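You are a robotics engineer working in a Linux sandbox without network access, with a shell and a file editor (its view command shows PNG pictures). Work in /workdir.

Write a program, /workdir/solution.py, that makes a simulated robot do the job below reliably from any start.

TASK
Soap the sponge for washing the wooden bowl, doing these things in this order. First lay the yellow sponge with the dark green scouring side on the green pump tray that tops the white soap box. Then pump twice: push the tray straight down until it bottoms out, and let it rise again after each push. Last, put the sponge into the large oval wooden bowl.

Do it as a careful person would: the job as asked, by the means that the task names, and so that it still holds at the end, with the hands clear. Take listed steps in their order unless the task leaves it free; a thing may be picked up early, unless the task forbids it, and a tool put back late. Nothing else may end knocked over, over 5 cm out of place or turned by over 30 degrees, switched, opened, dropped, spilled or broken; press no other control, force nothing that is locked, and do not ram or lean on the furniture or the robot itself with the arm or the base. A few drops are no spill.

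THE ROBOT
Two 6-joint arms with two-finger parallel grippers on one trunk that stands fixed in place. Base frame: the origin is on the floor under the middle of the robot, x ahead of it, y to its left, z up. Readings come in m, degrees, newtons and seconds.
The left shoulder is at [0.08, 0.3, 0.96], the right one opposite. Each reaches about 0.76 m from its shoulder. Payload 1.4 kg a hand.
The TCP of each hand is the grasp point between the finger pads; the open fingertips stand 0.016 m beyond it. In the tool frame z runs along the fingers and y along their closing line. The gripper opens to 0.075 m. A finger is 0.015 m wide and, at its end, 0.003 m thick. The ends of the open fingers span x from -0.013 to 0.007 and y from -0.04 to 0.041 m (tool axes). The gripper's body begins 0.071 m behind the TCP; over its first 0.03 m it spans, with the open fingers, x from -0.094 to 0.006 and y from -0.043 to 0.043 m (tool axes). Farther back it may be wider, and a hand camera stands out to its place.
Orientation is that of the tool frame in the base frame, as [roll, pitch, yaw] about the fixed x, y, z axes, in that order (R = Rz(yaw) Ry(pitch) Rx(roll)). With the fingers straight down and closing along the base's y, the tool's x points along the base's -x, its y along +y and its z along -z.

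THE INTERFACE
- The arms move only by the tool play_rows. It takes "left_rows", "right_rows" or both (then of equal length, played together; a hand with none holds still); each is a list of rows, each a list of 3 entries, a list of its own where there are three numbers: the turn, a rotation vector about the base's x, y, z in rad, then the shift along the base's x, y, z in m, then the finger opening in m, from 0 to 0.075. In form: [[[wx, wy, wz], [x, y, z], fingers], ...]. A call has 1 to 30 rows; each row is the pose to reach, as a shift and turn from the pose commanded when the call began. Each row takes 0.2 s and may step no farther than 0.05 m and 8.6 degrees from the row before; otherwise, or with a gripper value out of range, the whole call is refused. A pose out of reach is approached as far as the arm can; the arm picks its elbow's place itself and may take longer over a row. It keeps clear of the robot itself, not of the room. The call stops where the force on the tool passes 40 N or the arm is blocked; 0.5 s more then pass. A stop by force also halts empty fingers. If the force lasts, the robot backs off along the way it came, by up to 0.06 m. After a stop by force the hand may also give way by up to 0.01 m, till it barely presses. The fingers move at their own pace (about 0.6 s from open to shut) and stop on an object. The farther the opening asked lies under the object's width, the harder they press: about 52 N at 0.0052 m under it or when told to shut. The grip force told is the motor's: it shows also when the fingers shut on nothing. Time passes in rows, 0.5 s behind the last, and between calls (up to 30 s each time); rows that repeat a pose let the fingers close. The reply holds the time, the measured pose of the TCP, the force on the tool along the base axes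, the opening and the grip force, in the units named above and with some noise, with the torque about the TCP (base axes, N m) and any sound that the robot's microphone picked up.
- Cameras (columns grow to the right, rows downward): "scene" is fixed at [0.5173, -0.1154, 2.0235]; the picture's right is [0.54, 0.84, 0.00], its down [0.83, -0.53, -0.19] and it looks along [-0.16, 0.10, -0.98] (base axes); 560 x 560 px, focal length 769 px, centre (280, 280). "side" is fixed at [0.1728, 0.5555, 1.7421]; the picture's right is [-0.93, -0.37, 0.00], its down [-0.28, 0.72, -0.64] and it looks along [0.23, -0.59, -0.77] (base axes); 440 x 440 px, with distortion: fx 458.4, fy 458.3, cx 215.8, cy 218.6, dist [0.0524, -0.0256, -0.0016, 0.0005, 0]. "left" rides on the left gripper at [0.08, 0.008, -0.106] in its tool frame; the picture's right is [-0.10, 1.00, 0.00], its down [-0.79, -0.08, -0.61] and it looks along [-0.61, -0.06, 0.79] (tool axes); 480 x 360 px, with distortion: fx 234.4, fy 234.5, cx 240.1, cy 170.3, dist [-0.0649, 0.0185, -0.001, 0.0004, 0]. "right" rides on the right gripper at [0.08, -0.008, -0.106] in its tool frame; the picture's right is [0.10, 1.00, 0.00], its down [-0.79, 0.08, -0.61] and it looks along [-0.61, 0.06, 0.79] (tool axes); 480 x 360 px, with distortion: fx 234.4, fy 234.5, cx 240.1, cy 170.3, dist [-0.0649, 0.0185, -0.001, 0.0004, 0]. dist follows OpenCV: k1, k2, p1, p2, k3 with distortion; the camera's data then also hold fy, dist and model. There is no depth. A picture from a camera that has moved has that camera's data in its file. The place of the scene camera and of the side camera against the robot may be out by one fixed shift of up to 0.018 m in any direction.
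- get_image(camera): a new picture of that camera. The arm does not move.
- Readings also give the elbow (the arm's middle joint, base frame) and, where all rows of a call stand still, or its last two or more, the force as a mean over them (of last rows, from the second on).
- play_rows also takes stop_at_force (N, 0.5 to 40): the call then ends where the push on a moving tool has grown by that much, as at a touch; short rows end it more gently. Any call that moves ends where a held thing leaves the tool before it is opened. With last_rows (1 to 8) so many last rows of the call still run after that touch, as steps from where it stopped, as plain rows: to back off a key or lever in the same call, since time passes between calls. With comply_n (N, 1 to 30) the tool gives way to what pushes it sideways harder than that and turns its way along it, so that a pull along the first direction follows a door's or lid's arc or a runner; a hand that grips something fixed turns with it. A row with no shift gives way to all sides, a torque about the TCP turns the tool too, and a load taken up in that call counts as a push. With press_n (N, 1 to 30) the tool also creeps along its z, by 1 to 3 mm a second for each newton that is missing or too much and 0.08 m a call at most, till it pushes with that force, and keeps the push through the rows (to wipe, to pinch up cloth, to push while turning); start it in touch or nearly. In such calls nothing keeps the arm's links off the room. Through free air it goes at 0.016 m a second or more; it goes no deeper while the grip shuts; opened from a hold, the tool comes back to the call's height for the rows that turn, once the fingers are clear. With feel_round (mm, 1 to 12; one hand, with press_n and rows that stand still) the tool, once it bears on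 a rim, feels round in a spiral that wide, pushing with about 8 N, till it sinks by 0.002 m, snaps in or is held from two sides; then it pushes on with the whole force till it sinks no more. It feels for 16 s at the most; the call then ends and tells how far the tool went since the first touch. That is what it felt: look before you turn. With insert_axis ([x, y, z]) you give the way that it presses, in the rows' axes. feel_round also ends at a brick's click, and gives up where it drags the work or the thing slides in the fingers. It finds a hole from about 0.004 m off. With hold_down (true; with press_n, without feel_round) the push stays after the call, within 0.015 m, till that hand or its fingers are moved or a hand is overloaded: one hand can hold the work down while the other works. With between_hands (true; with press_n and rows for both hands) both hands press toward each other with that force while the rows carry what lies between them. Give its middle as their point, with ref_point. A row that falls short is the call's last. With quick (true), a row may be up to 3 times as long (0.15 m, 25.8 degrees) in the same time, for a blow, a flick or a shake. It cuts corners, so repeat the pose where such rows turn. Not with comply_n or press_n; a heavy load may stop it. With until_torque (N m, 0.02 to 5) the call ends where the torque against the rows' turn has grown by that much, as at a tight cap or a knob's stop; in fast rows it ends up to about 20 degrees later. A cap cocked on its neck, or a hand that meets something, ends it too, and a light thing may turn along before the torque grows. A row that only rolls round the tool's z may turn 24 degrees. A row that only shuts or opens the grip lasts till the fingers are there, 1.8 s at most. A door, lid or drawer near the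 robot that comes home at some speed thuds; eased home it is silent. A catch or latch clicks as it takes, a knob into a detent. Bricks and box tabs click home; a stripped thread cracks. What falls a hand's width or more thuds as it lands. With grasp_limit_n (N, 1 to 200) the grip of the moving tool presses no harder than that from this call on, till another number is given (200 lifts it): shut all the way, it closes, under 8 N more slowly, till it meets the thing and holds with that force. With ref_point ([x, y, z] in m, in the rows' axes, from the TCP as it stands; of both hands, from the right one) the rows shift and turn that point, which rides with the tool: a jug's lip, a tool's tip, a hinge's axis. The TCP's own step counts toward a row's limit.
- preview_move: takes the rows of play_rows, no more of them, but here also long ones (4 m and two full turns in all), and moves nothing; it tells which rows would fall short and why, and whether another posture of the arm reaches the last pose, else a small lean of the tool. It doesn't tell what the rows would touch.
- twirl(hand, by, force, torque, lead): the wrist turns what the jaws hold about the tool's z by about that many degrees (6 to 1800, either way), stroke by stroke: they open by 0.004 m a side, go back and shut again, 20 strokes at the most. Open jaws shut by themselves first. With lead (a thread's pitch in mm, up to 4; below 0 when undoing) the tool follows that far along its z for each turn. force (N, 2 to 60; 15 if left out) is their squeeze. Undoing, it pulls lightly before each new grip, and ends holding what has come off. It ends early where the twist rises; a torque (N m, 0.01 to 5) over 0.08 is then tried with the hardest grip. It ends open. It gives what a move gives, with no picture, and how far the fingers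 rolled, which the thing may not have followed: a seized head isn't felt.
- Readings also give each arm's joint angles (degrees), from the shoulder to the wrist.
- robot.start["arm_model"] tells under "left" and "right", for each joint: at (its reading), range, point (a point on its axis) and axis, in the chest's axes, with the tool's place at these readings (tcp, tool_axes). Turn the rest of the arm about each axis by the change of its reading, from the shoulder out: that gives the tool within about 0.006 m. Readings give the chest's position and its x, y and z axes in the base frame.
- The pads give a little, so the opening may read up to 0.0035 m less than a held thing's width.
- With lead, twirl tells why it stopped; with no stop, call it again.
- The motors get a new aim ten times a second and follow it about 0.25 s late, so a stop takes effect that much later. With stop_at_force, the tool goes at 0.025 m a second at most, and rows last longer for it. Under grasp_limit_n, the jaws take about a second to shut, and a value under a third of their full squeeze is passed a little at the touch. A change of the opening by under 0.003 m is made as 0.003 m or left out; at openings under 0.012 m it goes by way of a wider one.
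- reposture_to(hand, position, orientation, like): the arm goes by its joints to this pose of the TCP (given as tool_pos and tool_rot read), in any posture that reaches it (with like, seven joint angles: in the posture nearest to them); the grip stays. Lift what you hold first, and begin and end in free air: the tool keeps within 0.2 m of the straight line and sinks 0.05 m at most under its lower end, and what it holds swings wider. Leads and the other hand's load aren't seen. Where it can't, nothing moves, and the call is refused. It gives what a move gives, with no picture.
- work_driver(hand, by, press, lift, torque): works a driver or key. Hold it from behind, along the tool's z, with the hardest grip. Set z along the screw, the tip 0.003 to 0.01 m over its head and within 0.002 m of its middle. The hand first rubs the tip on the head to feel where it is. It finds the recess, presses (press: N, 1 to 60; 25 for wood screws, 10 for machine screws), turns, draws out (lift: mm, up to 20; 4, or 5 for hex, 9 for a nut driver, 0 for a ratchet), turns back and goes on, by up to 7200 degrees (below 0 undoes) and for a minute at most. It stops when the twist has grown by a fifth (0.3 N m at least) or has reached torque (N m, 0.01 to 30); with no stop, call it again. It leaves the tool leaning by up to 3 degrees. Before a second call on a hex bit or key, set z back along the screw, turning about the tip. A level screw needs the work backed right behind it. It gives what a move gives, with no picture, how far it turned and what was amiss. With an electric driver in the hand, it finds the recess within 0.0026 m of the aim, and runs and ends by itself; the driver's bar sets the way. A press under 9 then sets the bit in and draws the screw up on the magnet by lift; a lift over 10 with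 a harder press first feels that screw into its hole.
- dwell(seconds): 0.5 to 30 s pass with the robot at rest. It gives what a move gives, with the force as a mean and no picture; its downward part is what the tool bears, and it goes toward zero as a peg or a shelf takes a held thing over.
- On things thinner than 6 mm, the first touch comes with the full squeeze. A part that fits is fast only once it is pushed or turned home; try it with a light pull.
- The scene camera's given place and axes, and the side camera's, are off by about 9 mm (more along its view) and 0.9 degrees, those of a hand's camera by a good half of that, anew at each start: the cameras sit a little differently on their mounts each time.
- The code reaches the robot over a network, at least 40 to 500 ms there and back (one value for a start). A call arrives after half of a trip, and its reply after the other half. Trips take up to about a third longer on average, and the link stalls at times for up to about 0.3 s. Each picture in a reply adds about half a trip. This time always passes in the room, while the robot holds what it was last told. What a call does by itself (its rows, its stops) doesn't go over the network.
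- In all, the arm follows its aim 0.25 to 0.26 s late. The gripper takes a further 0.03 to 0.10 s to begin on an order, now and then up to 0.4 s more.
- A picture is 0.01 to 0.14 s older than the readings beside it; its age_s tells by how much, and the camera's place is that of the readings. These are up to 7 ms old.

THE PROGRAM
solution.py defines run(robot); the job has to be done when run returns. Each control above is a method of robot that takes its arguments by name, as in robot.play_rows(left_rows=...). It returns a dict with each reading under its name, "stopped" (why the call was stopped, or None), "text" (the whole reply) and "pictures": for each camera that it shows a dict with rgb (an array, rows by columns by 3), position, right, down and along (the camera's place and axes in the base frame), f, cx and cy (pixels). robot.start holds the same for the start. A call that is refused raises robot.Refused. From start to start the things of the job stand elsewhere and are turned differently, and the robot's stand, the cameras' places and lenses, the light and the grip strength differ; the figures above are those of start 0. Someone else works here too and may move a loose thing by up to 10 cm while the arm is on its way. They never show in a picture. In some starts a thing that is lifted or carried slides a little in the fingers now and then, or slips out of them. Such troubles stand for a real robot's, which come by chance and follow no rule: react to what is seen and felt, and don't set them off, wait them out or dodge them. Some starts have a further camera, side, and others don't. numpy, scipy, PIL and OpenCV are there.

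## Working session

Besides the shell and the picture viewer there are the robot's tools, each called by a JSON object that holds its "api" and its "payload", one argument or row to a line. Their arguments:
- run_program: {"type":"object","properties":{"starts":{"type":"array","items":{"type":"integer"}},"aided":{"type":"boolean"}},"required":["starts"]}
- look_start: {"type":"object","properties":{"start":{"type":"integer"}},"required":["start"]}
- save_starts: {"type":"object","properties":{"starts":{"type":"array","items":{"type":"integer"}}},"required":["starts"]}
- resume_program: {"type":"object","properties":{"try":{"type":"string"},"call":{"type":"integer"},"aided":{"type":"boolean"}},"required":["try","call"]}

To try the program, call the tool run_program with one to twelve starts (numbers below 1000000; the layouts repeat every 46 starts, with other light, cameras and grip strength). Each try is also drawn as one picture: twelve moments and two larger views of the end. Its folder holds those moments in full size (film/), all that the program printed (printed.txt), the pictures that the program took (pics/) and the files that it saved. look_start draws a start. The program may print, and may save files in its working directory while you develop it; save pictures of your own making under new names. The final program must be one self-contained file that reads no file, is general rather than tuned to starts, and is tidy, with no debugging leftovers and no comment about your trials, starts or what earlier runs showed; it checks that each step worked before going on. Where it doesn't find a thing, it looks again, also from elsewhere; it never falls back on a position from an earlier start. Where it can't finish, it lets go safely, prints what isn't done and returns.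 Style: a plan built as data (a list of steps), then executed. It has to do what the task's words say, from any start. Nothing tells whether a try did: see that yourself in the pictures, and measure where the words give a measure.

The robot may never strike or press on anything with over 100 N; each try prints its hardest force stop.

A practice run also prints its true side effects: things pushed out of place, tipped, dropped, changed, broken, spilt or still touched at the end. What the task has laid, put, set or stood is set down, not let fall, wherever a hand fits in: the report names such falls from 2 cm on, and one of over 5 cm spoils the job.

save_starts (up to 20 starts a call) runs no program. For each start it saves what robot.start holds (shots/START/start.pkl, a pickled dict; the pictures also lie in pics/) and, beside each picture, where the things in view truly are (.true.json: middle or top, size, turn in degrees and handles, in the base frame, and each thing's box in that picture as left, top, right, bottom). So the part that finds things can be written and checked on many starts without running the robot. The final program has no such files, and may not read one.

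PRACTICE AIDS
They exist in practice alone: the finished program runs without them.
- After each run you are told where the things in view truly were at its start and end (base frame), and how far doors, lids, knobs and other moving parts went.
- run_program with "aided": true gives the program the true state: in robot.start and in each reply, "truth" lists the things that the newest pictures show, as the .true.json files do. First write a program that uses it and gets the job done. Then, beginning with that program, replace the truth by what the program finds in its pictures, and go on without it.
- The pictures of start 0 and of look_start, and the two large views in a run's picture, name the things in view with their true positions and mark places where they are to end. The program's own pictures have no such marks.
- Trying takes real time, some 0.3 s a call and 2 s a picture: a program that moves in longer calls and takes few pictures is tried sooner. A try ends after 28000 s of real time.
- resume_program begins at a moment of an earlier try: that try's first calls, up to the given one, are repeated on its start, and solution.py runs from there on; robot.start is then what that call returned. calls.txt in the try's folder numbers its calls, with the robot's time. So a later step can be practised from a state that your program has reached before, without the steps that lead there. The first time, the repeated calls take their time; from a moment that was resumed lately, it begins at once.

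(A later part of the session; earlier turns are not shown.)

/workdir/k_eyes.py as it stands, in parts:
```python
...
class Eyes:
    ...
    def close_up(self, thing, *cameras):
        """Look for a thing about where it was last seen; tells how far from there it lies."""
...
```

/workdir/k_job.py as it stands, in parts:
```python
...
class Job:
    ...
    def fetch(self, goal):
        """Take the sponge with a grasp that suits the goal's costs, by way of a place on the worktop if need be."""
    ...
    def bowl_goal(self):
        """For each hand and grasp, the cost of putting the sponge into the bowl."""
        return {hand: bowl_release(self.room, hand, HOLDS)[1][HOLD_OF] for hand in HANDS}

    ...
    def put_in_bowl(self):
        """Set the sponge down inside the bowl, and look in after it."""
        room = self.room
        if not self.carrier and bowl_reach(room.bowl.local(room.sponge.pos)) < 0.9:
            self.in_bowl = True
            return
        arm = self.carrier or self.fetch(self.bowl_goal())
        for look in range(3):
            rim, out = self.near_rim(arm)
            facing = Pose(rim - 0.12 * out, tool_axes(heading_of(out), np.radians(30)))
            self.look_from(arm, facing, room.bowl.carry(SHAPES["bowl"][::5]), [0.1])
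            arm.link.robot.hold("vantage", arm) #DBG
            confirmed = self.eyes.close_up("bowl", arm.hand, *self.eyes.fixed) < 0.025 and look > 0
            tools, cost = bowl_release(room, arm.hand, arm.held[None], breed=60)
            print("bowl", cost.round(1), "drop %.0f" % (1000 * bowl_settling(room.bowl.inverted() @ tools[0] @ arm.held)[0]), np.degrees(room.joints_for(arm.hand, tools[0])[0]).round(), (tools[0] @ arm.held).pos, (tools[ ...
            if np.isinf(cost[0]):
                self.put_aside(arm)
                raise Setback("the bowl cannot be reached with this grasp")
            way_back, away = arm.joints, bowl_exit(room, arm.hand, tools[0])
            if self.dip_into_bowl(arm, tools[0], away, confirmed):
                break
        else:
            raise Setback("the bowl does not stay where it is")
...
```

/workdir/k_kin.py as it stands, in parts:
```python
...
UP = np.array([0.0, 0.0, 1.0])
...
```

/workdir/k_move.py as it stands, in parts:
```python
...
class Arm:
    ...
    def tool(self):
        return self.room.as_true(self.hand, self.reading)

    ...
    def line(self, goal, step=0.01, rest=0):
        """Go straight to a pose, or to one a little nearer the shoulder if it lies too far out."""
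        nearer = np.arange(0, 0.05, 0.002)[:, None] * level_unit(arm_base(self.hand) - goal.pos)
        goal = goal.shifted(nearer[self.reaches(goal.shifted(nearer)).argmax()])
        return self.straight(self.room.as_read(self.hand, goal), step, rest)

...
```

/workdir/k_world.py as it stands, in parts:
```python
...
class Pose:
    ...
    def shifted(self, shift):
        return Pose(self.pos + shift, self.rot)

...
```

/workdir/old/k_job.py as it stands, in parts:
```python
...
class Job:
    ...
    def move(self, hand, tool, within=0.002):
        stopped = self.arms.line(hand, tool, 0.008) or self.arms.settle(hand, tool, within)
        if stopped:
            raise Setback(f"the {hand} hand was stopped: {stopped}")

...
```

```bash
cd /workdir && cat k_move.py && cat k_eyes.py
```

```text
# ---------------------------------------------------------------- moving
def eased(count):
    """Shares of the way for so many rows, gentle at both ends."""
    t = np.arange(1, count + 1) / count
    return t - np.sin(2 * np.pi * t) / (2 * np.pi) * 0.8


def route(room, hand, start, goal, gap, held):
    """Dense joint path from start to goal, bent to keep clear of all; a held sponge stays low over the worktop."""
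    rng = np.random.default_rng(0)
    t = np.linspace(0, 1, 33)[:, None]
    bumps = np.stack([np.sin(np.pi * t), np.sin(2 * np.pi * t), np.sin(np.pi * t) ** 0.5])[..., 0]
    spread = np.array([0.5, 0.25, 0.25])[:, None] * [0.3, 0.5, 0.5, 0.5, 0.4, 0.6]

    def paths(weights):
        return start + (goal - start) * t + bumps.T @ weights

    def rate(q):
        centres, free = room.clearance(hand, q, gap, held, with_sponge=held is None)
        allowed = np.minimum(np.minimum(free[:, :1] + 0.25 * t, free[:, -1:] + 0.25 * (1 - t)), 0.035)
        short = np.maximum(allowed - free, 0).max(2)
        past = np.maximum(np.maximum(JOINT_LOW + 0.03 - q, q - JOINT_HIGH + 0.03), 0)[:, 1:-1].sum((1, 2))
        straight = np.maximum(np.minimum(0.6, q[:, [0, -1], 2].min(1))[:, None] - q[..., 2], 0).sum(1)
        length = np.linalg.norm(np.diff(centres, axis=1), axis=-1).mean(2).sum(1)
        x, _, z = np.moveaxis(centres[:, :, 0], -1, 0)
        astray = np.maximum(z - z[:, [0, -1]].max(), 0) + 2 * np.maximum(x[:, [0, -1]].min() - x, 0)
        cost = length + 3 * astray.mean(1) * (held is not None) + 600 * (short ** 2).sum(1) + 5 * past + straight
        return cost, (np.minimum(allowed, 0) - free).max((1, 2))

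    best = np.zeros((3, 6))
    for scale in (1.0, 0.5, 0.3, 0.2, 0.12, 0.07):
        weights = best + np.concatenate([np.zeros((1, 3, 6)), rng.normal(0, scale, (90, 3, 6)) * spread])
        cost, depth = rate(paths(weights))
        best = weights[cost.argmin()]
    if depth[cost.argmin()] > 0.008:
        raise Setback(f"no clear way for the {hand} arm")
    return paths(best)


class Arm:
    """One arm's controls, in terms of the hand's true pose as far as it is known."""

    def __init__(self, link, room, hand):
        self.link, self.room, self.hand = link, room, hand
        self.gap = OPEN
        self.held = None
        self.ordered = Pose(np.zeros(3), np.eye(3))  # the sum of all orders, of which the soft joints keep back some

    def __getitem__(self, reading):
        return np.array(self.link.state[f"{self.hand}_{reading}"], float)

    @property
    def reading(self):
        return Pose(self["tool_pos"], Rotation.from_euler("xyz", self["tool_rot"], degrees=True).as_matrix())

    @property
    def tool(self):
        return self.room.as_true(self.hand, self.reading)

    @property
    def joints(self):
        angles = np.radians(np.delete(self["joint angles"], 2) - [0, 0, 0, 0, 90, 0])
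        return angles * [-SIDE[self.hand], 1, 1, 1, -SIDE[self.hand], -SIDE[self.hand]]

    def play(self, readings, gap=None, rest=0):
        """Lead the hand through poses as the motors read them, a row each; tells why it was stopped, if it was."""
        self.gap = self.gap if gap is None else gap
        origin = self.reading
        order = list(range(len(readings.pos))) + [-1] * rest
        for first in range(0, len(order), 30):
            part = readings[order[first:first + 30]]
            turns = Rotation.from_matrix(part.rot @ origin.rot.T).as_rotvec()
            rows = [[w.tolist(), (p - origin.pos).tolist(), float(self.gap)] for w, p in zip(turns, part.pos)]
            stopped = self.link.play(self.hand, rows)
            if stopped:
                return stopped
            self.ordered = self.ordered.changed(origin, part[-1])
            origin = part[-1]
        return None

    def reaches(self, tool):
        q, slack = self.room.joints_for(self.hand, tool)
        return (slack > 0) & (q[..., 2] > LEAST_ELBOW)

    def straight(self, goal, step, rest=0):
        """Go straight to a pose as the motors read it."""
        now = self.reading
        shift, swing = goal.pos - now.pos, Rotation.from_matrix(goal.rot @ now.rot.T).as_rotvec()
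        share = eased(int(max(np.linalg.norm(shift) / step, np.linalg.norm(swing) / 0.06)) + 1)[:, None]
        return self.play(Pose(now.pos + share * shift, spin_of(share * swing) @ now.rot), rest=rest)

    def line(self, goal, step=0.01, rest=0):
        """Go straight to a pose, or to one a little nearer the shoulder if it lies too far out."""
        nearer = np.arange(0, 0.05, 0.002)[:, None] * level_unit(arm_base(self.hand) - goal.pos)
        goal = goal.shifted(nearer[self.reaches(goal.shifted(nearer)).argmax()])
        return self.straight(self.room.as_read(self.hand, goal), step, rest)

    def retrace(self, ordered):
        """Take back what has been ordered since, so that a pressing arm unbends along the way it came."""
        self.straight(self.reading.changed(self.ordered, ordered), 0.012)

    def settle(self, goal, within, tries=3):
        """Take up what the soft joints have left short."""
        for _ in range(tries):
            tool = self.tool
            if np.linalg.norm(goal.pos - tool.pos) < within and angle_between(goal.rot, tool.rot) < 0.03 + 3 * within:
                break
            self.check(self.line(goal, 0.005))

    def move(self, goal, within=0.002):
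        self.check(self.line(goal, 0.008))
        self.settle(goal, within)

    def sink(self, goal, within=0.003):
        """Come down to a pose, or to where the hand rests below it; tells how much of the order is left unspent."""
        unspent = 0.0
        for _ in range(3):
            self.check(self.line(goal, 0.006))
            unspent += max(self.tool.pos[2] - goal.pos[2], 0)
            if self.tool.pos[2] < goal.pos[2] + within:
                break
        return unspent

    def set_on(self, goal):
        """Come down until the load is borne, and stop leaning on it."""
        unspent = self.sink(goal)
        self.check(self.line(self.tool.shifted(unspent * UP)))

    def follow(self, path, gap=None, step=0.025):
        """Play a joint path at a pace that keeps each row's shift and turn small."""
        pos, rot, _ = forward(self.hand, path)
        effort = np.max([np.linalg.norm(np.diff(pos, axis=0), axis=1) / step, angle_between(rot[1:], rot[:-1]) / 0.075,
                         np.abs(np.diff(path, axis=0)).max(1) / 0.085], 0)
        done = np.append(0, np.cumsum(effort + 1e-6))
        marks = eased(int(done[-1]) + 2) * done[-1]
        q = np.column_stack([np.interp(marks, done, joint) for joint in path.T])
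        return self.play(Pose(*forward(self.hand, q)[:2]), gap)

    def way_to(self, q):
        return route(self.room, self.hand, self.joints, q, OPEN if self.held is None else PINCH, self.held)

    def tool_at(self, q):
        return self.room.as_true(self.hand, Pose(*forward(self.hand, q)[:2]))

    def go(self, q, gap=None):
        """Travel to these joint angles, round whatever is in the way."""
        self.check(self.follow(self.way_to(q), gap))
        self.settle(self.tool_at(q), 0.008, 2)

    def grip(self, gap):
        self.play(self.reading[None], gap, rest=4)

    def holding(self):
        return self["grip_force"] > 2.5 and self["finger_gap"] > 0.015

    def check(self, stopped):
        """After a move: the sponge must still be held, and nothing must have stopped the arm."""
        if self.held is not None and not self.holding():
            self.held = None
            self.grip(OPEN)
            raise Setback("the sponge slipped out of the hand")
        if stopped:
            raise Setback(f"the {self.hand} arm was stopped: {stopped}")


class Link:
    """The calls to the robot, and its latest readings."""

    def __init__(self, robot):
        self.robot = robot
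        self.state = robot.start

    def play(self, hand, rows):
        try:
            self.state = self.robot.play_rows(**{f"{hand}_rows": rows})
        except self.robot.Refused as refusal:
            raise Setback(f"a move was refused: {refusal}") from refusal
        return self.state["stopped"]

    def picture(self, camera):
        return self.robot.get_image(camera=camera)["pictures"][camera]


def looks_pale(sighting):
    """Whether a sighting has the colour of the soaped sponge or of the tray, where the picture is not burnt out."""
    view = sighting.view
    whole = sighting.silhouette & ~view.hidden
    red, green = view.rgb[..., 0], view.rgb[..., 1]
    pale = view.coloured(80, 175, 0.15, 0.35) & (red > 0.55 * green) & (red > 0.28 * view.white)
    burnt = (green > 0.95) & (view.sat <= 0.15)
    return np.sum(whole & pale) > max(0.7 * np.sum(whole & ~burnt), 0.35 * np.sum(whole))


def shows_hole(sighting):
    """Whether a sighting has a dot in it, like the soap hole in the bare tray."""
    view = sighting.view
    radius = int(0.006 * view.focal[0] / max(view.depth(sighting.pose.pos), 0.05)) + 1
    ring = cv2.circle(np.zeros((2 * radius + 1,) * 2, np.uint8), (radius, radius), radius, 1)
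    red = np.log(view.rgb[..., 0] + 0.01)
    inner = cv2.erode((sighting.silhouette & view.coloured(80, 175, 0.15, 0.15)).astype(np.uint8), ring) > 0
    return np.any(inner & (np.maximum(cv2.erode(red, ring) - red, red - cv2.dilate(red, ring)) > 0.37))


def coincide(sighting, other):
    """Whether two sightings show the same patch of one picture."""
    if sighting.view is not other.view:
        return False
    patch, other_patch = sighting.silhouette, other.silhouette
    return np.sum(patch & other_patch) > 0.5 * np.sum(patch | other_patch)


def stance_of(pose):
    """A pose without its place and turn on the worktop."""
    return Pose(pose.pos * UP, turn(2, -pose.yaw) @ pose.rot)


def at_rest(pose, stances):
    """A pose with the height and slant of the stance that it comes nearest to."""
    way = min(stances, key=lambda way: (not alike(stance_of(pose), way), abs(way.pos[2] - pose.pos[2])))
    return Pose(pose.pos * [1, 1, 0], turn(2, pose.yaw)) @ way


class Eyes:
    """Takes pictures and keeps the room up to date from them."""

    def __init__(self, link, arms, room):
        self.link, self.arms, self.room = link, arms, room
        pictures = link.state["pictures"]
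        self.fixed = [camera for camera in pictures if camera not in HANDS]
        self.mount = {hand: arms[hand].reading.inverted() @ camera_pose(pictures[hand]) for hand in HANDS}
        self.mount_score = {hand: -20 * np.sum(MOUNT_SHIFTS ** 2, 1) for hand in HANDS}
        self.soaped = False

    def view(self, camera):
        """A new picture, with the pixels marked that the arms and a carried sponge cover."""
        picture = self.link.picture(camera)
        if camera in HANDS:
            pose = camera_pose(picture).shifted(-SAG * UP)
            view = View(picture, pose, pose @ self.mount[camera].inverted())
            if self.arms[camera]["finger_gap"] > OPEN - 0.002:
                self.mount_score[camera] += np.maximum(fingertip_fit(view), 0) ** 2
            view.pos = view.pos + view.tool.rot @ MOUNT_SHIFTS[self.mount_score[camera].argmax()]
        else:
            view = View(picture, camera_pose(picture))
        for hand, arm in self.arms.items():
            tool = view.tool if hand == camera else arm.tool
            centres, radii = arm_balls(tool, forward(hand, arm.joints)[2], arm["finger_gap"])
            view.hidden |= view.covered_by(centres, radii + (0.002 if hand == camera else 0.015))
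            if arm.held is not None and view.depth(tool.pos) > 0.08:
                view.carried |= view.silhouette((tool @ arm.held).carry(slab(SPONGE + 0.008)))
        view.hidden |= view.carried
        return view

    def sightings(self, views, thing, stances, near=None):
        """The soaped sponge has nearly the tray's colour, so it is looked for only if no dry one shows clearly."""
        found = (s for view in views for s in sightings_in(view, thing, stances, near=near))
        if thing != "sponge":
            return list(found)
        found = [] if self.soaped else [s for s in found if not looks_pale(s)]
        if all(s.merit < 0.6 for s in found):
            soaped = (s for view in views for s in soaped_sightings_in(view, stances, near))
            found += [s for s in soaped if looks_pale(s) and not shows_hole(s)]
        return found

    def take_in(self, groups, views, doubt=STANDING):
        """Work out the things' poses and the hands' misreadings from agreeing sightings."""
        guesses = {thing: group[0].pose for thing, group in groups.items()}
        poses, skews, _ = adjust(sum(groups.values(), []), guesses, doubt)
        for thing, pose in poses.items():
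            known = getattr(self.room, thing)
            half_turns = 0 if known is None else np.round((known.yaw - pose.yaw) / np.pi)
            setattr(self.room, thing, Pose(pose.pos, pose.rot @ turn(2, np.pi * half_turns)))
        for hand in HANDS:
            skew = skews.get(id(views.get(hand)))
            if skew is not None:
                shift = (skew @ views[hand].tool).pos - views[hand].tool.pos
                self.room.misread[hand] = Pose(shift + SAG * UP, skew.rot)
        if "sponge" in groups:
            self.soaped = self.soaped or any(s.merit > 0.6 and looks_pale(s) for s in groups["sponge"])
        self.link.robot.saw(self, groups, views) #DBG

    def find_sponge(self, views, box, bare_tray):
        """Agreeing sightings of the sponge, at the height of what it rests on. Once handled, it may rest in any way."""
        def possible(pose):
            return box is None or not afloat(pose, box, 0.03)

        untouched = self.room.sponge is None or self.room.box is None
        stances = SPONGE_STANCES[:1] if untouched else SPONGE_STANCES
        group = agreeing([s for s in self.sightings(views, "sponge", stances)
                          if possible(s.pose) and not any(coincide(s, tray) for tray in bare_tray)])
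        if group and not untouched:
            free = adjust(group, {"sponge": group[0].pose}, STANDING + [0, 0, 0.05, 0, 0, 0])[0]["sponge"]
            ways = [way for way in stances if abs(way.rot[2, 2] - free.rot[2, 2]) < 0.15]
            rests = filter(possible, [free.shifted((way.pos - free.pos) * UP) for way in ways])
            group[0].pose = min(rests, key=lambda rest: abs(rest.pos[2] - free.pos[2]), default=group[0].pose)
        return group

    def survey(self, with_sponge):
        """Look for the things anywhere on the worktop with all cameras; tells which were not found."""
        room = self.room
        views = {camera: self.view(camera) for camera in self.fixed + list(HANDS)}
        groups = {thing: agreeing(self.sightings(views.values(), thing, [ON_WORKTOP])) for thing in ("box", "bowl")}
        box = next((s.pose for s in groups["box"] if s.merit > 0.5), None)
        if with_sponge:
            bare_tray = groups["box"] if any(map(shows_hole, groups["box"])) else []
            groups["sponge"] = self.find_sponge(views.values(), box, bare_tray)
        covered = box is None and any(s.pose.pos[2] > WORKTOP + BOX[2] for s in groups.get("sponge", [])[:1])
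        if covered:
            del groups["box"]
        found = {thing: group for thing, group in groups.items() if group}
        if found:
            self.take_in(found, views)
        for thing in found:
            setattr(room, thing, at_rest(getattr(room, thing), SPONGE_STANCES if thing == "sponge" else [ON_WORKTOP]))
        if covered and room.sponge.rot[2, 2] > 0.5 and not room.sponge_on_tray():
            room.box = room.box.shifted((room.sponge.pos - room.box.pos) * [1, 1, 0])
        if np.isinf(room.front) and room.box is not None and room.sponge is not None:
            nearest, room.left = min(room.box.pos[0], room.sponge.pos[0]), max(room.box.pos[1], room.sponge.pos[1])
            edge = np.fmax.reduce([front_edge(views[camera], nearest) for camera in self.fixed])
            room.front = np.fmin(nearest, edge + 0.06)
        return set(groups) - set(found)

    def close_up(self, thing, *cameras):
        """Look for a thing about where it was last seen; tells how far from there it lies."""
        known = getattr(self.room, thing)
        views = {camera: self.view(camera) for camera in cameras}
        group = agreeing(self.sightings(views.values(), thing, [stance_of(known)], known))
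        if not group:
            self.link.robot.saw(self, {}, views) #DBG
            raise Setback(f"the {thing} is not to be seen where it was")
        first, doubt = group[0], STANDING
        turned = (first.pose.yaw - known.yaw + np.pi / 2) % np.pi - np.pi / 2
        if abs(turned) < 0.3 and np.linalg.norm(first.pose.pos - known.pos) < 0.03:
            first.pose, doubt = Pose(first.pose.pos, turn(2, -turned) @ first.pose.rot), np.append(STANDING[:5], 0.06)
        self.take_in({thing: group}, views, doubt)
        pose = getattr(self.room, thing)
        setattr(self.room, thing, at_rest(pose, [stance_of(known)]))
        return np.linalg.norm((pose.pos - known.pos)[:2])

    def glance(self, thing, hand):
        """The small shift at which a hand's camera sees the thing, or None if it is not about where it should be."""
        view, tool = self.view(hand), self.arms[hand].tool
        expected = view.tool @ tool.inverted() @ getattr(self.room, thing)
        shift, overlap = nudge(view, SHOWN_BY[thing][-1], self.soaped, expected)
        self.link.robot.glanced(self, hand, thing, view, shift, overlap) #DBG
        return shift if overlap > (0.75 if thing == "box" else 0.45) else None

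    def sees_sponge_caught(self, hand):
        """Whether there is green at the open fingertips that is neither the tray nor the sponge where it should lie."""
        view = self.view(hand)
        seen = view.tool @ self.arms[hand].tool.inverted()
        green = opened(view.coloured(80, 175, 0.2, 0.1) & ~view.hidden, 5) > 0
        green &= view.covered_by(view.tool.carry(np.array([[0, -0.02, 0.016], [0, 0.02, 0.016]])), [0.035, 0.035])
        green &= ~view.silhouette((seen @ self.room.sponge).carry(slab(SPONGE + 0.024)))
        green &= ~view.silhouette((seen @ self.room.box).carry(slab(TRAY + 0.024, BOX[2] - TRAY[2] / 2)))
        print("  caught", green.sum()) #DBG
        return green.sum() > 130

    def bowl_has_stayed(self):
        """Whether the fixed cameras still see the bowl where it was."""
        known = self.room.bowl
        try:
            if self.close_up("bowl", *self.fixed) < 0.025:
                self.room.bowl = known
                return True
        except Setback:
            pass
        return False

    def sees_sponge_in_bowl(self, hand):
        """Whether a camera sees some square centimetres of the sponge's green through the bowl's opening."""
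        rim = self.room.bowl.carry(SHAPES["bowl"][SHAPES["bowl"][:, 2] > BOWL[2] - 0.001])
        for camera in [hand] + self.fixed:
            view = self.view(camera)
            green = opened(view.silhouette(rim) & view.coloured(70, 175, 0.2, 0.2) & ~view.hidden, 3)
            print("  in bowl", camera, (1e4 * green.sum() * (view.depth(self.room.bowl.pos) / view.focal[0]) ** 2).round(1)) #DBG
            if green.sum() * (view.depth(self.room.bowl.pos) / view.focal[0]) ** 2 > 6e-4:
                return True
        return False
```

```bash
cd /workdir && cat k_plan.py && cat build.sh && cat exitrep.py
```

```text
# ---------------------------------------------------------------- choosing poses
HOVER = 0.06
TILTS = np.radians(np.arange(-60, 61, 10))
SLANTS, SLANT_COST = np.radians([0, -10, 10, -20, 20]), 12.0
TRAY_FACE = np.column_stack(grid(np.linspace(-0.5, 0.5, 5) * TRAY[0], np.linspace(-0.5, 0.5, 4) * TRAY[1], BOX[2]))


def shortfall(margin, ample):
    """0 where a margin is ample, 1 where none is left."""
    return np.maximum(1 - margin / ample, 0) ** 2


def cheapest(options):
    return min(options, key=lambda option: option[0])


def strain(room, hand, tool, gap, held=None, touching=False):
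    """Cost of tool poses: infinite out of reach or in collision, higher near either."""
    q, slack = room.joints_for(hand, tool)
    cost = np.full(slack.shape, np.inf)
    near = (slack > np.radians(3)) & (q[..., 2] > LEAST_ELBOW + np.radians(1))
    free = room.clearance(hand, q[near], gap, held)[1]
    tips, rest = free[:, :4].min(1), free[:, 4:].min(1)
    value = (shortfall(np.degrees(slack[near]), 12) + shortfall(np.degrees(q[near][:, 2]) - 32, 18)
             + 2 * shortfall(rest, 0.015))
    cost[near] = np.where((rest > 0) & (touching | (tips > 0)), value, np.inf)
    return cost


def way_out(tool, sponge):
    """Direction in which the open hand leaves the sponge: up and back along its length."""
    length = sponge.rot[..., 0]
    lean = np.sum(tool.rot[..., 2] * length, -1, keepdims=True)
    way = sponge.rot[..., 2] - 0.6 * lean * length
    return way / np.linalg.norm(way, axis=-1, keepdims=True)


def over(sponge, grasp, height):
    """The tool's pose for a grasp, drawn back so far along its way out."""
    tool = sponge @ grasp
    return tool.shifted(height * way_out(tool, sponge))


def grasp_poses(heading, tilt, roll, back):
    """The fingertips reach equally deep at any tilt, and are centred at any roll."""
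    rot = tool_axes(heading, tilt, roll)
    height = 0.011 * np.cos(tilt) - 0.005 + 0.03 * np.abs(np.sin(roll))
    return Pose(np.column_stack([-back * np.cos(heading), -0.014 * rot[:, 1, 2], height]), rot)


def sees_end_only(grasp):
    """Whether the hand's camera hangs so low in a grasp that it is level with the sponge."""
    return grasp.rot[..., 2, 0] < -0.8


def grasp_set():
    """Tool poses in the sponge's frame that close across its width, their costs, and the holds that they come to."""
    rolls, backs = np.radians([-12, -6, 0, 6, 12]), [-0.026, -0.013, 0.0, 0.013, 0.026]
    heading, tilt, roll, back = grid([0, np.pi], TILTS, rolls, backs)
    grasps = grasp_poses(heading, tilt, roll, back)
    cost = ((np.degrees(roll) / 4.5) ** 2 + (back / 0.022) ** 2 + ((np.degrees(tilt) - 10) / 50) ** 2
            + 3.5 * sees_end_only(grasps))
    kinds, kind_of = np.unique([tilt, back], axis=1, return_inverse=True)
    holds = grasp_poses(0 * kinds[0], kinds[0], 0 * kinds[0], kinds[1]).inverted()
    return grasps, cost, holds, kind_of


GRASPS, GRASP_COST, HOLDS, HOLD_OF = grasp_set()


def access(room, hand, sponge, grasps=GRASPS, hover=HOVER):
    """Cost of coming to the sponge (one pose or many) with each grasp and leaving it again."""
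    sponge = Pose(sponge.pos[..., None, :], sponge.rot[..., None, :, :])
    return strain(room, hand, sponge @ grasps, OPEN) + 0.5 * strain(room, hand, over(sponge, grasps, hover), OPEN)


def aslant(cost):
    """Costs of laying the sponge down with each grasp, from those of access: one end of it may come down first."""
    slant = np.abs(TILTS[:, None] - TILTS)
    extra = np.where(slant < SLANTS.max() + 0.01, SLANT_COST * slant, np.inf)
    by_tilt = cost.reshape(len(cost), 2, 1, len(TILTS), len(GRASP_COST) // (2 * len(TILTS)))
    return np.min(by_tilt + extra[..., None], -2).reshape(cost.shape)


def laying(room, arm, seats, seat_cost):
    """The best of these seats for the sponge in an arm's hand, and the sponge's pose for letting go there; or None."""
    poses = seats[:, None] @ Pose(np.abs(SLANTS)[:, None] * SPONGE[0] / 4 * UP, turn(1, SLANTS))
    cost = access(room, arm.hand, poses, arm.held.inverted()[None], hover=0.02)[..., 0]
    cost += SLANT_COST * np.abs(SLANTS) + seat_cost[:, None]
    if np.isinf(cost.min(initial=np.inf)):
        return None
    seat, slant = np.unravel_index(cost.argmin(), cost.shape)
    print("seat", seat, np.degrees(SLANTS[slant]).round(), cost.min().round(1)) #DBG
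    return seats[seat], poses[seat, slant]


def tray_seats(room):
    """Poses of the sponge on the tray, with the cost of lying askew."""
    skew = np.radians([0, -12, 12, -25, 25, -45, 45, -68, 68, 90])
    skew = np.concatenate([skew, skew + np.pi])
    seat = room.box.pos + UP * (BOX[2] + SPONGE[2] / 2)
    return Pose(np.tile(seat, (len(skew), 1)), turn(2, room.box.yaw + skew)), 9 * np.abs(np.sin(skew))


def worktop_seats(room):
    """Poses of the sponge on free worktop."""
    x, y = grid(np.arange(0.34, 0.62, 0.04), np.arange(-0.25, 0.2, 0.06))
    places = np.column_stack([x, y, np.full(len(x), WORKTOP + SPONGE[2] / 2)])
    places = places[room.is_free(places, 0.075)]
    index, yaw = grid(np.arange(len(places)), np.radians(np.arange(0, 360, 30)))
    return Pose(places[index], turn(2, yaw))


def hangs(sponge):
    """1 where the sponge hangs by its end, 0 where it is more nearly level."""
    return np.clip((np.abs(sponge.rot[..., 2, 0]) - 0.8) / 0.08, 0, 1)


def bowl_settling(sponge):
    """How far the sponge's middle sinks when let go at these poses (in the bowl's frame), and how far it rolls."""
    azimuth = np.arctan2(sponge.rot[..., 1, 0], sponge.rot[..., 0, 0])
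    along, across = grid([-1.0, 1.0], [-1.0, 1.0])
    corners = np.column_stack([along, across, -np.ones(4)]) * (SPONGE / 2 - [0.003, 0.003, 0])
    pitch = roll = 0 * azimuth
    for _ in range(6):
        rot = turn(2, azimuth) @ turn(1, pitch) @ turn(0, roll)
        points = Pose(sponge.pos * [1, 1, 0], rot).carry(corners)
        rise = np.interp(bowl_reach(points), *BOWL_INSIDE) - points[..., 2]
        pitch, roll = pitch - 0.5 * rise @ along / (2 * SPONGE[0]), roll + 0.5 * rise @ across / (2 * SPONGE[1])
    normal, reach = rot[..., 2], bowl_reach(sponge.pos)
    misfit = np.degrees(np.arccos(np.minimum(np.abs(np.sum(normal * sponge.rot[..., 2], -1)), 1)))
    slope = np.degrees(np.arccos(normal[..., 2]))
    tumbles = np.clip(np.max([(misfit - 20) / 30, (slope - 38) / 15, (reach - 0.6) / 0.1, hangs(sponge)], 0), 0, 1)
    stands = np.clip((np.abs(sponge.rot[..., 2, 0]) - 0.94) / 0.04, 0, 1) * np.clip((0.5 - reach) / 0.2, 0, 1)
    floor = BOWL_INSIDE[1][0] + SPONGE[2] / 2 + 0.003 + 0.012 * stands
    drop = sponge.pos[..., 2] - (rise.mean(-1) * (1 - tumbles) + floor * tumbles)
    return drop, np.sum(normal * sponge.rot[..., 1], -1) * (1 - hangs(sponge))


def bowl_cost(room, tool, held):
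    """Cost of letting go at these tool poses. The opening fingers need room at the rim, and a sponge that rolls
    as it settles may wedge between them."""
    def from_wall(pose, balls):
        return (bowl_distance(pose.carry(balls[:, :3])) - balls[:, 3]).min(-1)

    hand = room.bowl.inverted() @ tool
    sponge = hand @ held
    drop, roll = bowl_settling(sponge)
    reach, finger_under = bowl_reach(sponge.pos), tool.rot[..., 2, 1]
    cost = (400 * np.maximum(drop - 0.006, 0) + 200 * np.maximum(sponge.pos[..., 2] - 0.045, 0)
            + 1500 * np.maximum(-from_wall(sponge, sponge_balls()), 0)
            + 3 * shortfall(from_wall(hand, hand_balls(OPEN)[4:10]), 0.015)
            + 30 * roll ** 2 + 14 * finger_under ** 2 + 4 * reach ** 2)
    return np.where(reach < 0.8, cost, np.inf)


def bowl_release(room, hand, holds, breed=12):
    """For each hold (the sponge's pose in the tool), the best tool pose to let go in the bowl, and its cost."""
    def tools(spec):
        pos = room.bowl.carry(spec[..., :3])
        return Pose(pos, tool_axes(heading_of(pos - arm_base(hand)) + spec[..., 3], spec[..., 4], 0.0, spec[..., 5]))

    rng = np.random.default_rng(0)
    span = np.array([0.15, 0.10, 0.05, 0.4, 0.7, 2.0])
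    spec = rng.uniform(-1, 1, (60000, 6)) * span + [0, 0, 0.078, 0, 0.8, 0]
    spec = spec[bowl_reach(spec) < 0.85]
    spec = spec[np.argsort(~np.isfinite(strain(room, hand, tools(spec), OPEN)), kind="stable")[:40 * breed]]
    spec = np.tile(spec, (len(holds.pos), 1, 1))
    for scale in 0.2 * 0.72 ** np.arange(9):
        cost = strain(room, hand, tools(spec), OPEN) + bowl_cost(room, tools(spec), holds[:, None])
        best = np.take_along_axis(spec, np.argsort(cost)[:, :10, None], 1)
        fresh = np.repeat(best, breed, 1)
        spec = np.concatenate([best, fresh + rng.normal(0, scale, fresh.shape) * span], 1)
        if np.isinf(cost).all():
            break
    return tools(best[:, 0]), cost.min(1)


def bowl_exit(room, hand, tool):
    """The shift by which the open hand leaves the sponge in the bowl: back and up, but not along its closing line."""
    lift = np.array([0.3, 0.6, 1.0, 1.5, 2.5])
    ways = lift[:, None] * (UP - tool.rot[:, 1] * tool.rot[2, 1]) - tool.rot[:, 2]
    ways *= 0.07 / np.linalg.norm(ways, axis=1, keepdims=True)
    places = tool.pos + np.array([0.2, 0.5, 1.0])[:, None, None] * ways
    cost = strain(room, hand, Pose(places, np.broadcast_to(tool.rot, places.shape + (3,))), OPEN, touching=True)
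    return ways[np.argmin(np.minimum(cost, 10).sum(0) + 0.5 * np.log(lift) ** 2)]


def press(room, hand, now):
    """Cost, hand and tool pose for pushing on the sponge's middle with shut fingertips, as upright as may be."""
    top = room.sponge.pos + UP * SPONGE[2] / 2
    tilt, spin = grid(np.radians(np.arange(0, 66, 5)), np.radians(np.arange(-90, 91, 15)))
    rot = tool_axes(heading_of(top - arm_base(hand)), tilt, 0.0, spin)
    tools = Pose(top - 0.016 * rot[..., 2], rot)
    cost = (strain(room, hand, tools.shifted(-0.02 * UP), SHUT, touching=True)
            + strain(room, hand, tools.shifted(0.04 * UP), SHUT)
            + 6 * (1 - np.cos(tilt)) + 0.5 * angle_between(rot, now.rot) + 3 * np.linalg.norm(now.pos - top))
    return cost.min(), hand, tools[cost.argmin()]


def sweep(room, hand, quarter):
    """Cost, hand, tool pose in the sponge's frame, and pull for shifting the sponge by one of its four sides."""
    sponge = room.sponge
    side = turn(2, sponge.yaw + quarter * np.pi / 2)[:, 0]
    out, top = np.abs(np.array([side, UP]) @ sponge.rot) @ SPONGE / 2
    tilt, veer, spin = np.radians(grid(np.arange(10, 66, 5), np.arange(-45, 46, 15), np.arange(-90, 91, 30)))
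    rot = tool_axes(heading_of(sponge.pos - arm_base(hand)) + veer, tilt, 0.0, spin)
    behind = out + 0.008 + 0.012 * np.maximum(rot[..., 2] @ side, 0) / np.cos(tilt)
    tools = Pose(sponge.pos + behind[:, None] * side + (top - 0.012) * UP - 0.016 * rot[..., 2], rot)
    bearing, length = grid(np.radians([-30, -15, 0, 15, 30]), [0.06, 0.09, 0.12])
    pulls = -length[:, None] * (turn(2, bearing) @ side)
    ends = Pose(sponge.pos + pulls, np.tile(turn(2, sponge.yaw), (len(pulls), 1, 1)))
    onward = np.min([access(room, taker, ends) + GRASP_COST for taker in HANDS], (0, 2))
    clear = room.is_free(ends.pos, 0.05) & (room.room_at(sponge.pos + pulls / 2) > 0.03)
    outcome = np.where(clear, np.minimum(onward, 20) + 8 * bearing ** 2 - 20 * length + 100 * out, np.inf)
    way = np.array([sum(strain(room, hand, tools.shifted(share * pull), SHUT) for share in (0, 0.5, 1))
                    for pull in pulls])
    cost = way + outcome[:, None] + strain(room, hand, tools.shifted(0.026 * UP), SHUT) + veer ** 2 + 4 * tilt
    pull, tool = np.unravel_index(cost.argmin(), cost.shape)
    return cost.min(), hand, sponge.inverted() @ tools[tool], pulls[pull]


def vantage(room, hand, near, held, mount, points, reach, steep):
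    """A tool pose not far from near, in which the hand's camera looks down on the points past fingers and sponge,
    and the share of the points that it sees."""
    shift = RANDOM.uniform([-1, -1, 0.3], [1, 1, 1.2], (20000, 3)) * reach
    swing = RANDOM.normal(0, 2 * reach, (20000, 3)) * RANDOM.uniform(0, 1, (20000, 1))
    tools = Pose(near.pos + shift, spin_of(swing) @ near.rot)
    cameras = tools @ mount
    rays = points - cameras.pos[:, None]
    rays /= np.linalg.norm(rays, axis=-1, keepdims=True)
    local = rays @ cameras.rot
    seen = np.all(np.abs(local[..., :2]) < [0.92, 0.64] * local[..., 2:], -1)
    centres, radii = arm_balls(mount.inverted(), np.zeros((5, 3)), OPEN if held is None else PINCH, held)
    for centre, radius in zip(centres, radii + 0.01):
        if centre[2] > 1.2 * radius:
            seen &= local @ centre < np.sqrt(centre @ centre - radius ** 2)
    grazing = np.maximum(rays[..., 2].mean(1) + steep, 0)
    past_edge = np.maximum(room.front - tools.pos[:, 0], 0)
    cost = (strain(room, hand, tools, OPEN, held) + 15 * (1 - seen.mean(1)) + 15 * grazing + 60 * past_edge
            + (2 * np.linalg.norm(shift, axis=1) + 0.4 * np.linalg.norm(swing, axis=1)) / reach)
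    if np.isinf(cost.min()):
        raise Setback(f"the {hand} arm has no place to look from")
    return tools[cost.argmin()], seen[cost.argmin()].mean()
#!/bin/bash
# build.sh dev|final
P="head.py k_kin.py k_world.py k_view.py k_see.py k_eyes.py k_plan.py k_move.py k_job.py"
if [ "$1" = final ]; then cat $P | grep -v '#DBG' > solution.py; else cat $P devlog.py > solution.py; fi
python -c "import ast;ast.parse(open('solution.py').read())" && wc -l solution.py
from dat import *
import sys,re
np.set_printoptions(precision=0,suppress=True,linewidth=220)
def reading(r,h): return Pose(np.array(r[h+'_tool_pos']),Rotation.from_euler('xyz',r[h+'_tool_rot'],degrees=True).as_matrix())
def cases(pats):
  for d in sorted(sum([glob.glob(f'runs/{p}') for p in pats],[])):
    try: L=pickle.load(open(d+'/log.pkl','rb'));tr=open(d+'/trace.txt').read().split('\n')
    except Exception: continue
    if 'truth' not in L[0][2]: continue
    ks=[k for k,l in enumerate(tr) if l.startswith('bowl [')]
    if not ks: continue
    rel=[l for l in tr[ks[-1]:] if ' release ' in l]
    if not rel: continue
    i=int(rel[0].split()[0]);h={'r':'right','l':'left'}[rel[0].split()[2]]
    mis=[l[1]['mis'] for l in L[:i] if l[0]=='saw' and 'mis' in l[1] and l[1]['mis'][0]==h][-1]
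    def th(i,n):
        while True:
            t=[t for t in L[i][2].get('truth',[]) if t['name']==n]
            if t: return t[0]
            i-=1
    P=[j for j in range(len(L)) if L[j][0]=='play_rows'];js=[max(j for j in P if j<i)]+[[j for j in P if j>i][k] for k in ((0,1,4) if d[5:8]>="043" else (0,1,2))]
    bowls=[th(j,'wooden dough bowl') for j in js];bowls=[Pose(np.array(b['centre'][:2]+[WORKTOP]),turn(2,np.radians(b['yaw']))) for b in bowls]
    M=Pose(mis[1],spin_of(np.radians(mis[2])))
    tools=[reading(L[j][2],h) for j in js];tools=[Pose(t.pos-M.pos,M.rot.T@t.rot) for t in tools]
    yield d,h,L,js,bowls,tools,M
if __name__=='__main__':
  B=hand_balls(OPEN)
  for d,h,L,js,bowls,tools,M in cases(sys.argv[1:]):
    mv=[1000*np.linalg.norm(bowls[k+1].pos-bowls[k].pos) for k in range(3)]
    f=lambda t:1000*(bowl_distance(bowls[0].local(t.carry(B[:,:3])))-B[:,3])
    way=np.array([f(Pose(tools[2].pos+s*(tools[3].pos-tools[2].pos),tools[2].rot)) for s in np.linspace(0,1,8)])
    a=f(tools[0]);w=way.min(0)
    print(d[5:],'moved',np.array(mv),'at rest %.0f (ball %d)'%(a[4:].min(),4+a[4:].argmin()),'way %.0f (ball %d at %d)'%(w.min(),w.argmin(),way.min(1).argmin()),'first',1000*(tools[2].pos-tools[0].pos),'then',1000*(tools[3].pos-tools[2].pos))
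```

```bash
cd /workdir && diff old/v23/k_job.py k_job.py; cat legrep.py; cat bowlmv.py; ls runs | tail -30; cat k_kin.py
```

```text
144,145c144,145
<         """Take the open fingers away from the sponge in short legs, keeping them centred on it."""
<         sponge, tool = self.room.sponge, arm.tool
---
>         """Take the open fingers away from the sponge in short legs, keeping them centred on it; tells their way."""
>         sponge, tool, way = self.room.sponge, arm.tool, []
151c151,152
<             arm.line(tool.shifted(height * out), 0.004)
---
>             way.append(tool.shifted(height * out))
>             arm.line(way[-1], 0.004)
152a154
>         return way
159c161
<         tool = arm.tool
---
>         way = []
162c164
<             if attempt:
---
>             for tool in reversed(way):
164c166,167
<             self.draw_off(arm)
---
>                 print("  back", (1000 * (arm.tool.pos - tool.pos) @ seat.rot).round(1)) #DBG
>             way = self.draw_off(arm)
278,279d280
<         if not self.eyes.soaped:
<             self.strokes = 0
287a289,290
>         if not self.eyes.soaped:
>             self.strokes = 0
331,332c334,335
<             arm.line(tool.shifted(0.01 * UP))
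<             arm.line(tool.shifted(away))
---
>             for share in (0.0, 0.25, 0.55, 1.0):
>                 arm.move(tool.shifted(0.01 * UP + share * away), 0.005)
import glob,pickle,sys,numpy as np
for d in sorted(sum([glob.glob(f'runs/{p}') for p in sys.argv[1:]],[])):
    L=pickle.load(open(d+'/log.pkl','rb'));tr=open(d+'/trace.txt').read().split('\n')
    rel=[l for l in tr if ' release ' in l][-1];i=int(rel.split()[0]);h={'r':'right','l':'left'}[rel.split()[2]];o=[]
    for n,k,r in L[i:]:
        if n!='play_rows': continue
        o.append('%.0f/%.0fN/z%.0f'%(r[h+'_joint angles'][3],np.linalg.norm(r[h+'_wrist_force']),1000*r[h+'_tool_pos'][2]-910))
        if r[h+'_finger_gap']<0.05: break
    print(d[5:],*o)
import pickle,sys,numpy as np
np.set_printoptions(precision=3,suppress=True,linewidth=220)
for d in sys.argv[1:]:
    L=pickle.load(open('runs/'+d+'/log.pkl','rb'));tr=open('runs/'+d+'/trace.txt').read().split('\n')
    a=int([l for l in tr if ' vantage ' in l][-1].split()[0]);T={}
    print(d)
    for i,(name,k,r) in enumerate(L):
        for t in r.get('truth',[]): T[t['name']]=t
        if i<a or name!='play_rows': continue
        h='left' if 'left_rows' in k else 'right';rows=k[h+'_rows'];b=T['wooden dough bowl']
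        print(i,h[0],len(rows),np.array(rows[-1][1]),'->',np.array(r[h+'_tool_pos']),np.array(r[h+'_tool_rot']).round(),'F',r[h+'_wrist_force'],'g',r[h+'_finger_gap'],'bowl',b['centre'],b['yaw'],'sp',T['sponge']['centre'])
043_start106
043_start114
043_start238
043_start244
043_start80
043_start89
044_start104
044_start106
044_start238
044_start244
044_start60
044_start80
044_start81
044_start92
045_start229
045_start244
046_start300
046_start301
046_start302
046_start303
046_start304
046_start305
046_start306
046_start307
046_start308
046_start309
046_start310
046_start311
047_start304
048_start304


# ---------------------------------------------------------------- the arms
HANDS = ("left", "right")
SIDE = {"left": 1.0, "right": -1.0}
UP = np.array([0.0, 0.0, 1.0])
UPPER_ARM, FOREARM, WRIST_LINK = 0.264, 0.2522, 0.074
FOREARM_BEND = np.radians(13.76)
WRIST_IN_TOOL = np.array([-0.044, 0.0, -0.1663])
JOINT_LOW = np.radians([-100.0, -88.0, 16.0, -88.0, -88.0, -118.0])
JOINT_HIGH = np.radians([100.0, 118.0, 175.0, 88.0, 88.0, 118.0])
LEAST_ELBOW = np.radians(27)  # straighter than this, the arm moves erratically and misreads forces


def arm_base(hand):
    return np.array([0.06, 0.3 * SIDE[hand], 0.96])


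def turn(axis, angle):
    """Rotation matrices about a base axis (0, 1 or 2), for any array of angles."""
    angle = np.asarray(angle, float)
    i, j = (axis + 1) % 3, (axis + 2) % 3
    m = np.zeros(angle.shape + (3, 3))
    m[..., axis, axis] = 1.0
    m[..., i, i] = m[..., j, j] = np.cos(angle)
    m[..., j, i] = np.sin(angle)
    m[..., i, j] = -np.sin(angle)
    return m


def apply(rot, vec):
    return np.einsum("...ij,...j->...i", rot, vec)


def tool_axes(heading, tilt, roll=0.0, spin=0.0):
    """Fingers down, leaning by tilt towards heading, rolled about that heading, spun about themselves."""
    return turn(2, heading) @ turn(0, roll) @ turn(1, np.pi - np.asarray(tilt)) @ turn(2, spin)


def forward(hand, q):
    """TCP, tool axes and the points shoulder, elbow, joint 4, wrist, joint 5 motor for joint angles q."""
    q = np.asarray(q, float)
    swing = turn(2, q[..., 0])
    shoulder = arm_base(hand) + 0.02 * swing[..., 0]
    elbow = shoulder + UPPER_ARM * (swing @ turn(1, q[..., 1]))[..., 2]
    joint4 = elbow + FOREARM * (swing @ turn(1, q[..., 1] + q[..., 2] - FOREARM_BEND))[..., 2]
    link = swing @ turn(1, q[..., 1] + q[..., 2] + q[..., 3])
    wrist = joint4 + WRIST_LINK * link[..., 2]
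    rot = link @ turn(0, q[..., 4]) @ turn(2, q[..., 5])
    points = np.stack([shoulder, elbow, joint4, wrist, wrist - 0.06 * link[..., 0]], -2)
    return wrist - apply(rot, WRIST_IN_TOOL), rot, points


def inverse(hand, pos, rot):
    """Joint angles for tool poses, and their least distance from a joint's end (negative: out of reach)."""
    wrist = pos + apply(rot, WRIST_IN_TOOL) - arm_base(hand)
    swing = np.arctan2(wrist[..., 1], wrist[..., 0])
    local = turn(2, -swing) @ rot
    pitch = np.arctan2(local[..., 0, 2], local[..., 2, 2]) % (2 * np.pi)
    side = -np.arcsin(np.clip(local[..., 1, 2], -1, 1))
    spin = np.arctan2(local[..., 1, 0], local[..., 1, 1])
    out = np.hypot(wrist[..., 0], wrist[..., 1]) - 0.02 - WRIST_LINK * np.sin(pitch)
    high = wrist[..., 2] - WRIST_LINK * np.cos(pitch)
    cosine = (out ** 2 + high ** 2 - UPPER_ARM ** 2 - FOREARM ** 2) / (2 * UPPER_ARM * FOREARM)
    bend = np.arccos(np.clip(cosine, -1, 1))
    lift = np.arctan2(out, high) - np.arctan2(FOREARM * np.sin(bend), UPPER_ARM + FOREARM * np.cos(bend))
    elbow = bend + FOREARM_BEND
    q = np.stack([swing, lift, elbow, pitch - lift - elbow, side, spin], -1)
    slack = np.minimum(q - JOINT_LOW, JOINT_HIGH - q).min(-1)
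    return q, slack - np.maximum(cosine - 1, 0)
```

```bash
cd /workdir && ls runs/046_start304 && cat runs/046_start304/printed.txt && tail -40 runs/046_start304/calls.txt | cut -c1-260
```

```text
calls.txt
film
film.png
pics
printed.txt
solution.py
put the sponge into the bowl: the right arm was stopped: stopped in row 4 (right hand): the force on the tool passed its limit at 40 N (the readings are from after the stop); the commanded pose is now the measured one
Done: the sponge is soaped and lies in the bowl.
79 159.2 s play_rows
80 159.3 s get_image
81 160.7 s play_rows
82 162.5 s play_rows
83 163.5 s play_rows
84 165.0 s play_rows
85 166.4 s play_rows
86 171.2 s play_rows
87 172.3 s play_rows
88 172.4 s get_image
89 172.6 s get_image
90 172.8 s get_image
91 177.4 s play_rows
92 178.6 s play_rows
93 178.7 s get_image
94 178.8 s get_image
95 182.9 s play_rows
96 183.0 s get_image
97 183.2 s get_image
98 185.3 s play_rows
99 186.1 s play_rows
100 186.2 s get_image
101 186.4 s get_image
102 189.0 s play_rows
103 190.0 s play_rows
104 191.0 s play_rows
105 192.2 s play_rows
106 193.8 s play_rows
107 194.6 s play_rows
108 196.4 s play_rows
109 197.9 s play_rows
110 203.2 s play_rows
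111 204.4 s play_rows
112 208.5 s play_rows
113 208.6 s get_image
114 208.8 s get_image
115 208.9 s get_image
116 209.2 s get_image
117 218.1 s play_rows
118 220.7 s play_rows
```

```bash
cd /workdir && python - <<'EOF'
s=open('k_job.py').read()
a='''            for share in (0.0, 0.25, 0.55, 1.0):
                arm.move(tool.shifted(0.01 * UP + share * away), 0.005)
'''
b='''            for share, rise in ((0.0, 0.01), (0.25, 0.01), (0.55, 0.01), (1.0, 0.0)):
                arm.line(tool.shifted(share * away + rise * UP), 0.008)
'''
assert a in s; s=s.replace(a,b)
a='''        arm = self.carrier or self.fetch(self.bowl_goal())
        for look in range(3):
'''
b='''        arm, seen_at = self.carrier or self.fetch(self.bowl_goal()), np.inf
        for _ in range(3):
'''
assert a in s; s=s.replace(a,b)
a='''            confirmed = self.eyes.close_up("bowl", arm.hand, *self.eyes.fixed) < 0.025 and look > 0
'''
b='''            self.eyes.close_up("bowl", arm.hand, *self.eyes.fixed)
            confirmed, seen_at = np.linalg.norm(room.bowl.pos - seen_at) < 0.025, room.bowl.pos
'''
assert a in s; s=s.replace(a,b)
open('k_job.py','w').write(s)
EOF
./build.sh dev; export OMP_NUM_THREADS=1; python legrep.py '044*' '043*'; python exitrep.py '044*'
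```

```text
1830 solution.py
043_start100 29/4N/z79 29/10N/z80 26/3N/z92 34/8N/z119 40/15N/z141 41/8N/z140
043_start104 29/1N/z102 30/8N/z98 34/13N/z115 39/10N/z147 45/14N/z163 46/9N/z164
043_start106 33/1N/z60 30/6N/z64 27/4N/z71 28/7N/z102 28/10N/z129 30/2N/z127
043_start114 32/1N/z100 29/15N/z115 31/9N/z111 39/2N/z140 44/13N/z167 44/7N/z167
043_start238 33/5N/z64 27/5N/z77 34/12N/z71 36/14N/z102 37/12N/z129 38/2N/z130
043_start244 32/3N/z61 25/13N/z58 31/8N/z64 30/9N/z95 34/1N/z122 34/2N/z127
043_start80 28/3N/z67 30/1N/z67 25/8N/z81 33/10N/z107 37/6N/z122 37/3N/z122
043_start89 76/3N/z66 73/4N/z77 69/1N/z94 63/8N/z116 54/12N/z144 53/1N/z145
044_start104 31/8N/z102 30/8N/z104 30/6N/z109 34/7N/z121 32/14N/z137 34/7N/z124 41/12N/z134 40/2N/z143 46/8N/z168 46/6N/z169
044_start106 32/3N/z63 26/4N/z66 31/10N/z69 31/5N/z80 32/1N/z86 41/2N/z96 40/2N/z100 43/6N/z132 44/10N/z127 44/6N/z126
044_start238 26/6N/z76 30/13N/z73 26/6N/z91 33/11N/z97 34/11N/z104 37/7N/z135 40/7N/z129 40/2N/z130
044_start244 38/4N/z64 35/2N/z66 29/1N/z71 37/4N/z73 36/2N/z82 37/12N/z88 36/4N/z93 38/10N/z90 35/11N/z104 40/3N/z127 41/3N/z129
044_start60 31/3N/z56 29/12N/z63 28/6N/z69 29/4N/z74 30/11N/z65 28/5N/z71 24/7N/z91 32/8N/z82 23/8N/z88 30/10N/z98 19/6N/z121 23/2N/z120
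044_start80 27/3N/z63 28/1N/z70 30/2N/z77 25/9N/z84 28/4N/z78 23/5N/z91 36/8N/z109 34/2N/z134 35/3N/z138
044_start81 35/11N/z75 30/15N/z89 32/16N/z94 31/0N/z96 29/11N/z117 33/11N/z95 31/5N/z107 30/9N/z128 31/13N/z124 28/10N/z139 25/8N/z150 27/9N/z154
044_start92 34/10N/z73 31/6N/z82 32/15N/z86 33/7N/z98 36/12N/z122 38/9N/z115 40/9N/z145 42/2N/z144
044_start104 moved [0. 0. 0.] at rest -4 (ball 11) way -2 (ball 11 at 0) first [-1. -2.  2.] then [-9. -0. 32.]
044_start106 moved [0. 0. 0.] at rest -1 (ball 5) way -1 (ball 3 at 0) first [-2.  1.  4.] then [-10.  -5.  20.]
044_start238 moved [7. 1. 6.] at rest -3 (ball 10) way -6 (ball 8 at 5) first [-0.  1.  6.] then [-25.  -7.  31.]
044_start244 moved [4. 0. 9.] at rest -5 (ball 10) way -9 (ball 8 at 7) first [4. 2. 5.] then [-21.  -6.  16.]
044_start60 moved [4. 1. 0.] at rest -3 (ball 18) way 3 (ball 11 at 0) first [-6. -2.  6.] then [ 3. -1.  1.]
044_start80 moved [0. 0. 0.] at rest -3 (ball 8) way -5 (ball 8 at 0) first [-5. -1. -1.] then [ 1. -1.  8.]
044_start81 moved [0. 0. 0.] at rest 4 (ball 18) way 10 (ball 19 at 0) first [ 1. -0. 12.] then [-10.   1.  29.]
044_start92 moved [0. 0. 0.] at rest 4 (ball 10) way 6 (ball 10 at 0) first [-2.  1.  6.] then [-20.  -6.  40.]
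```

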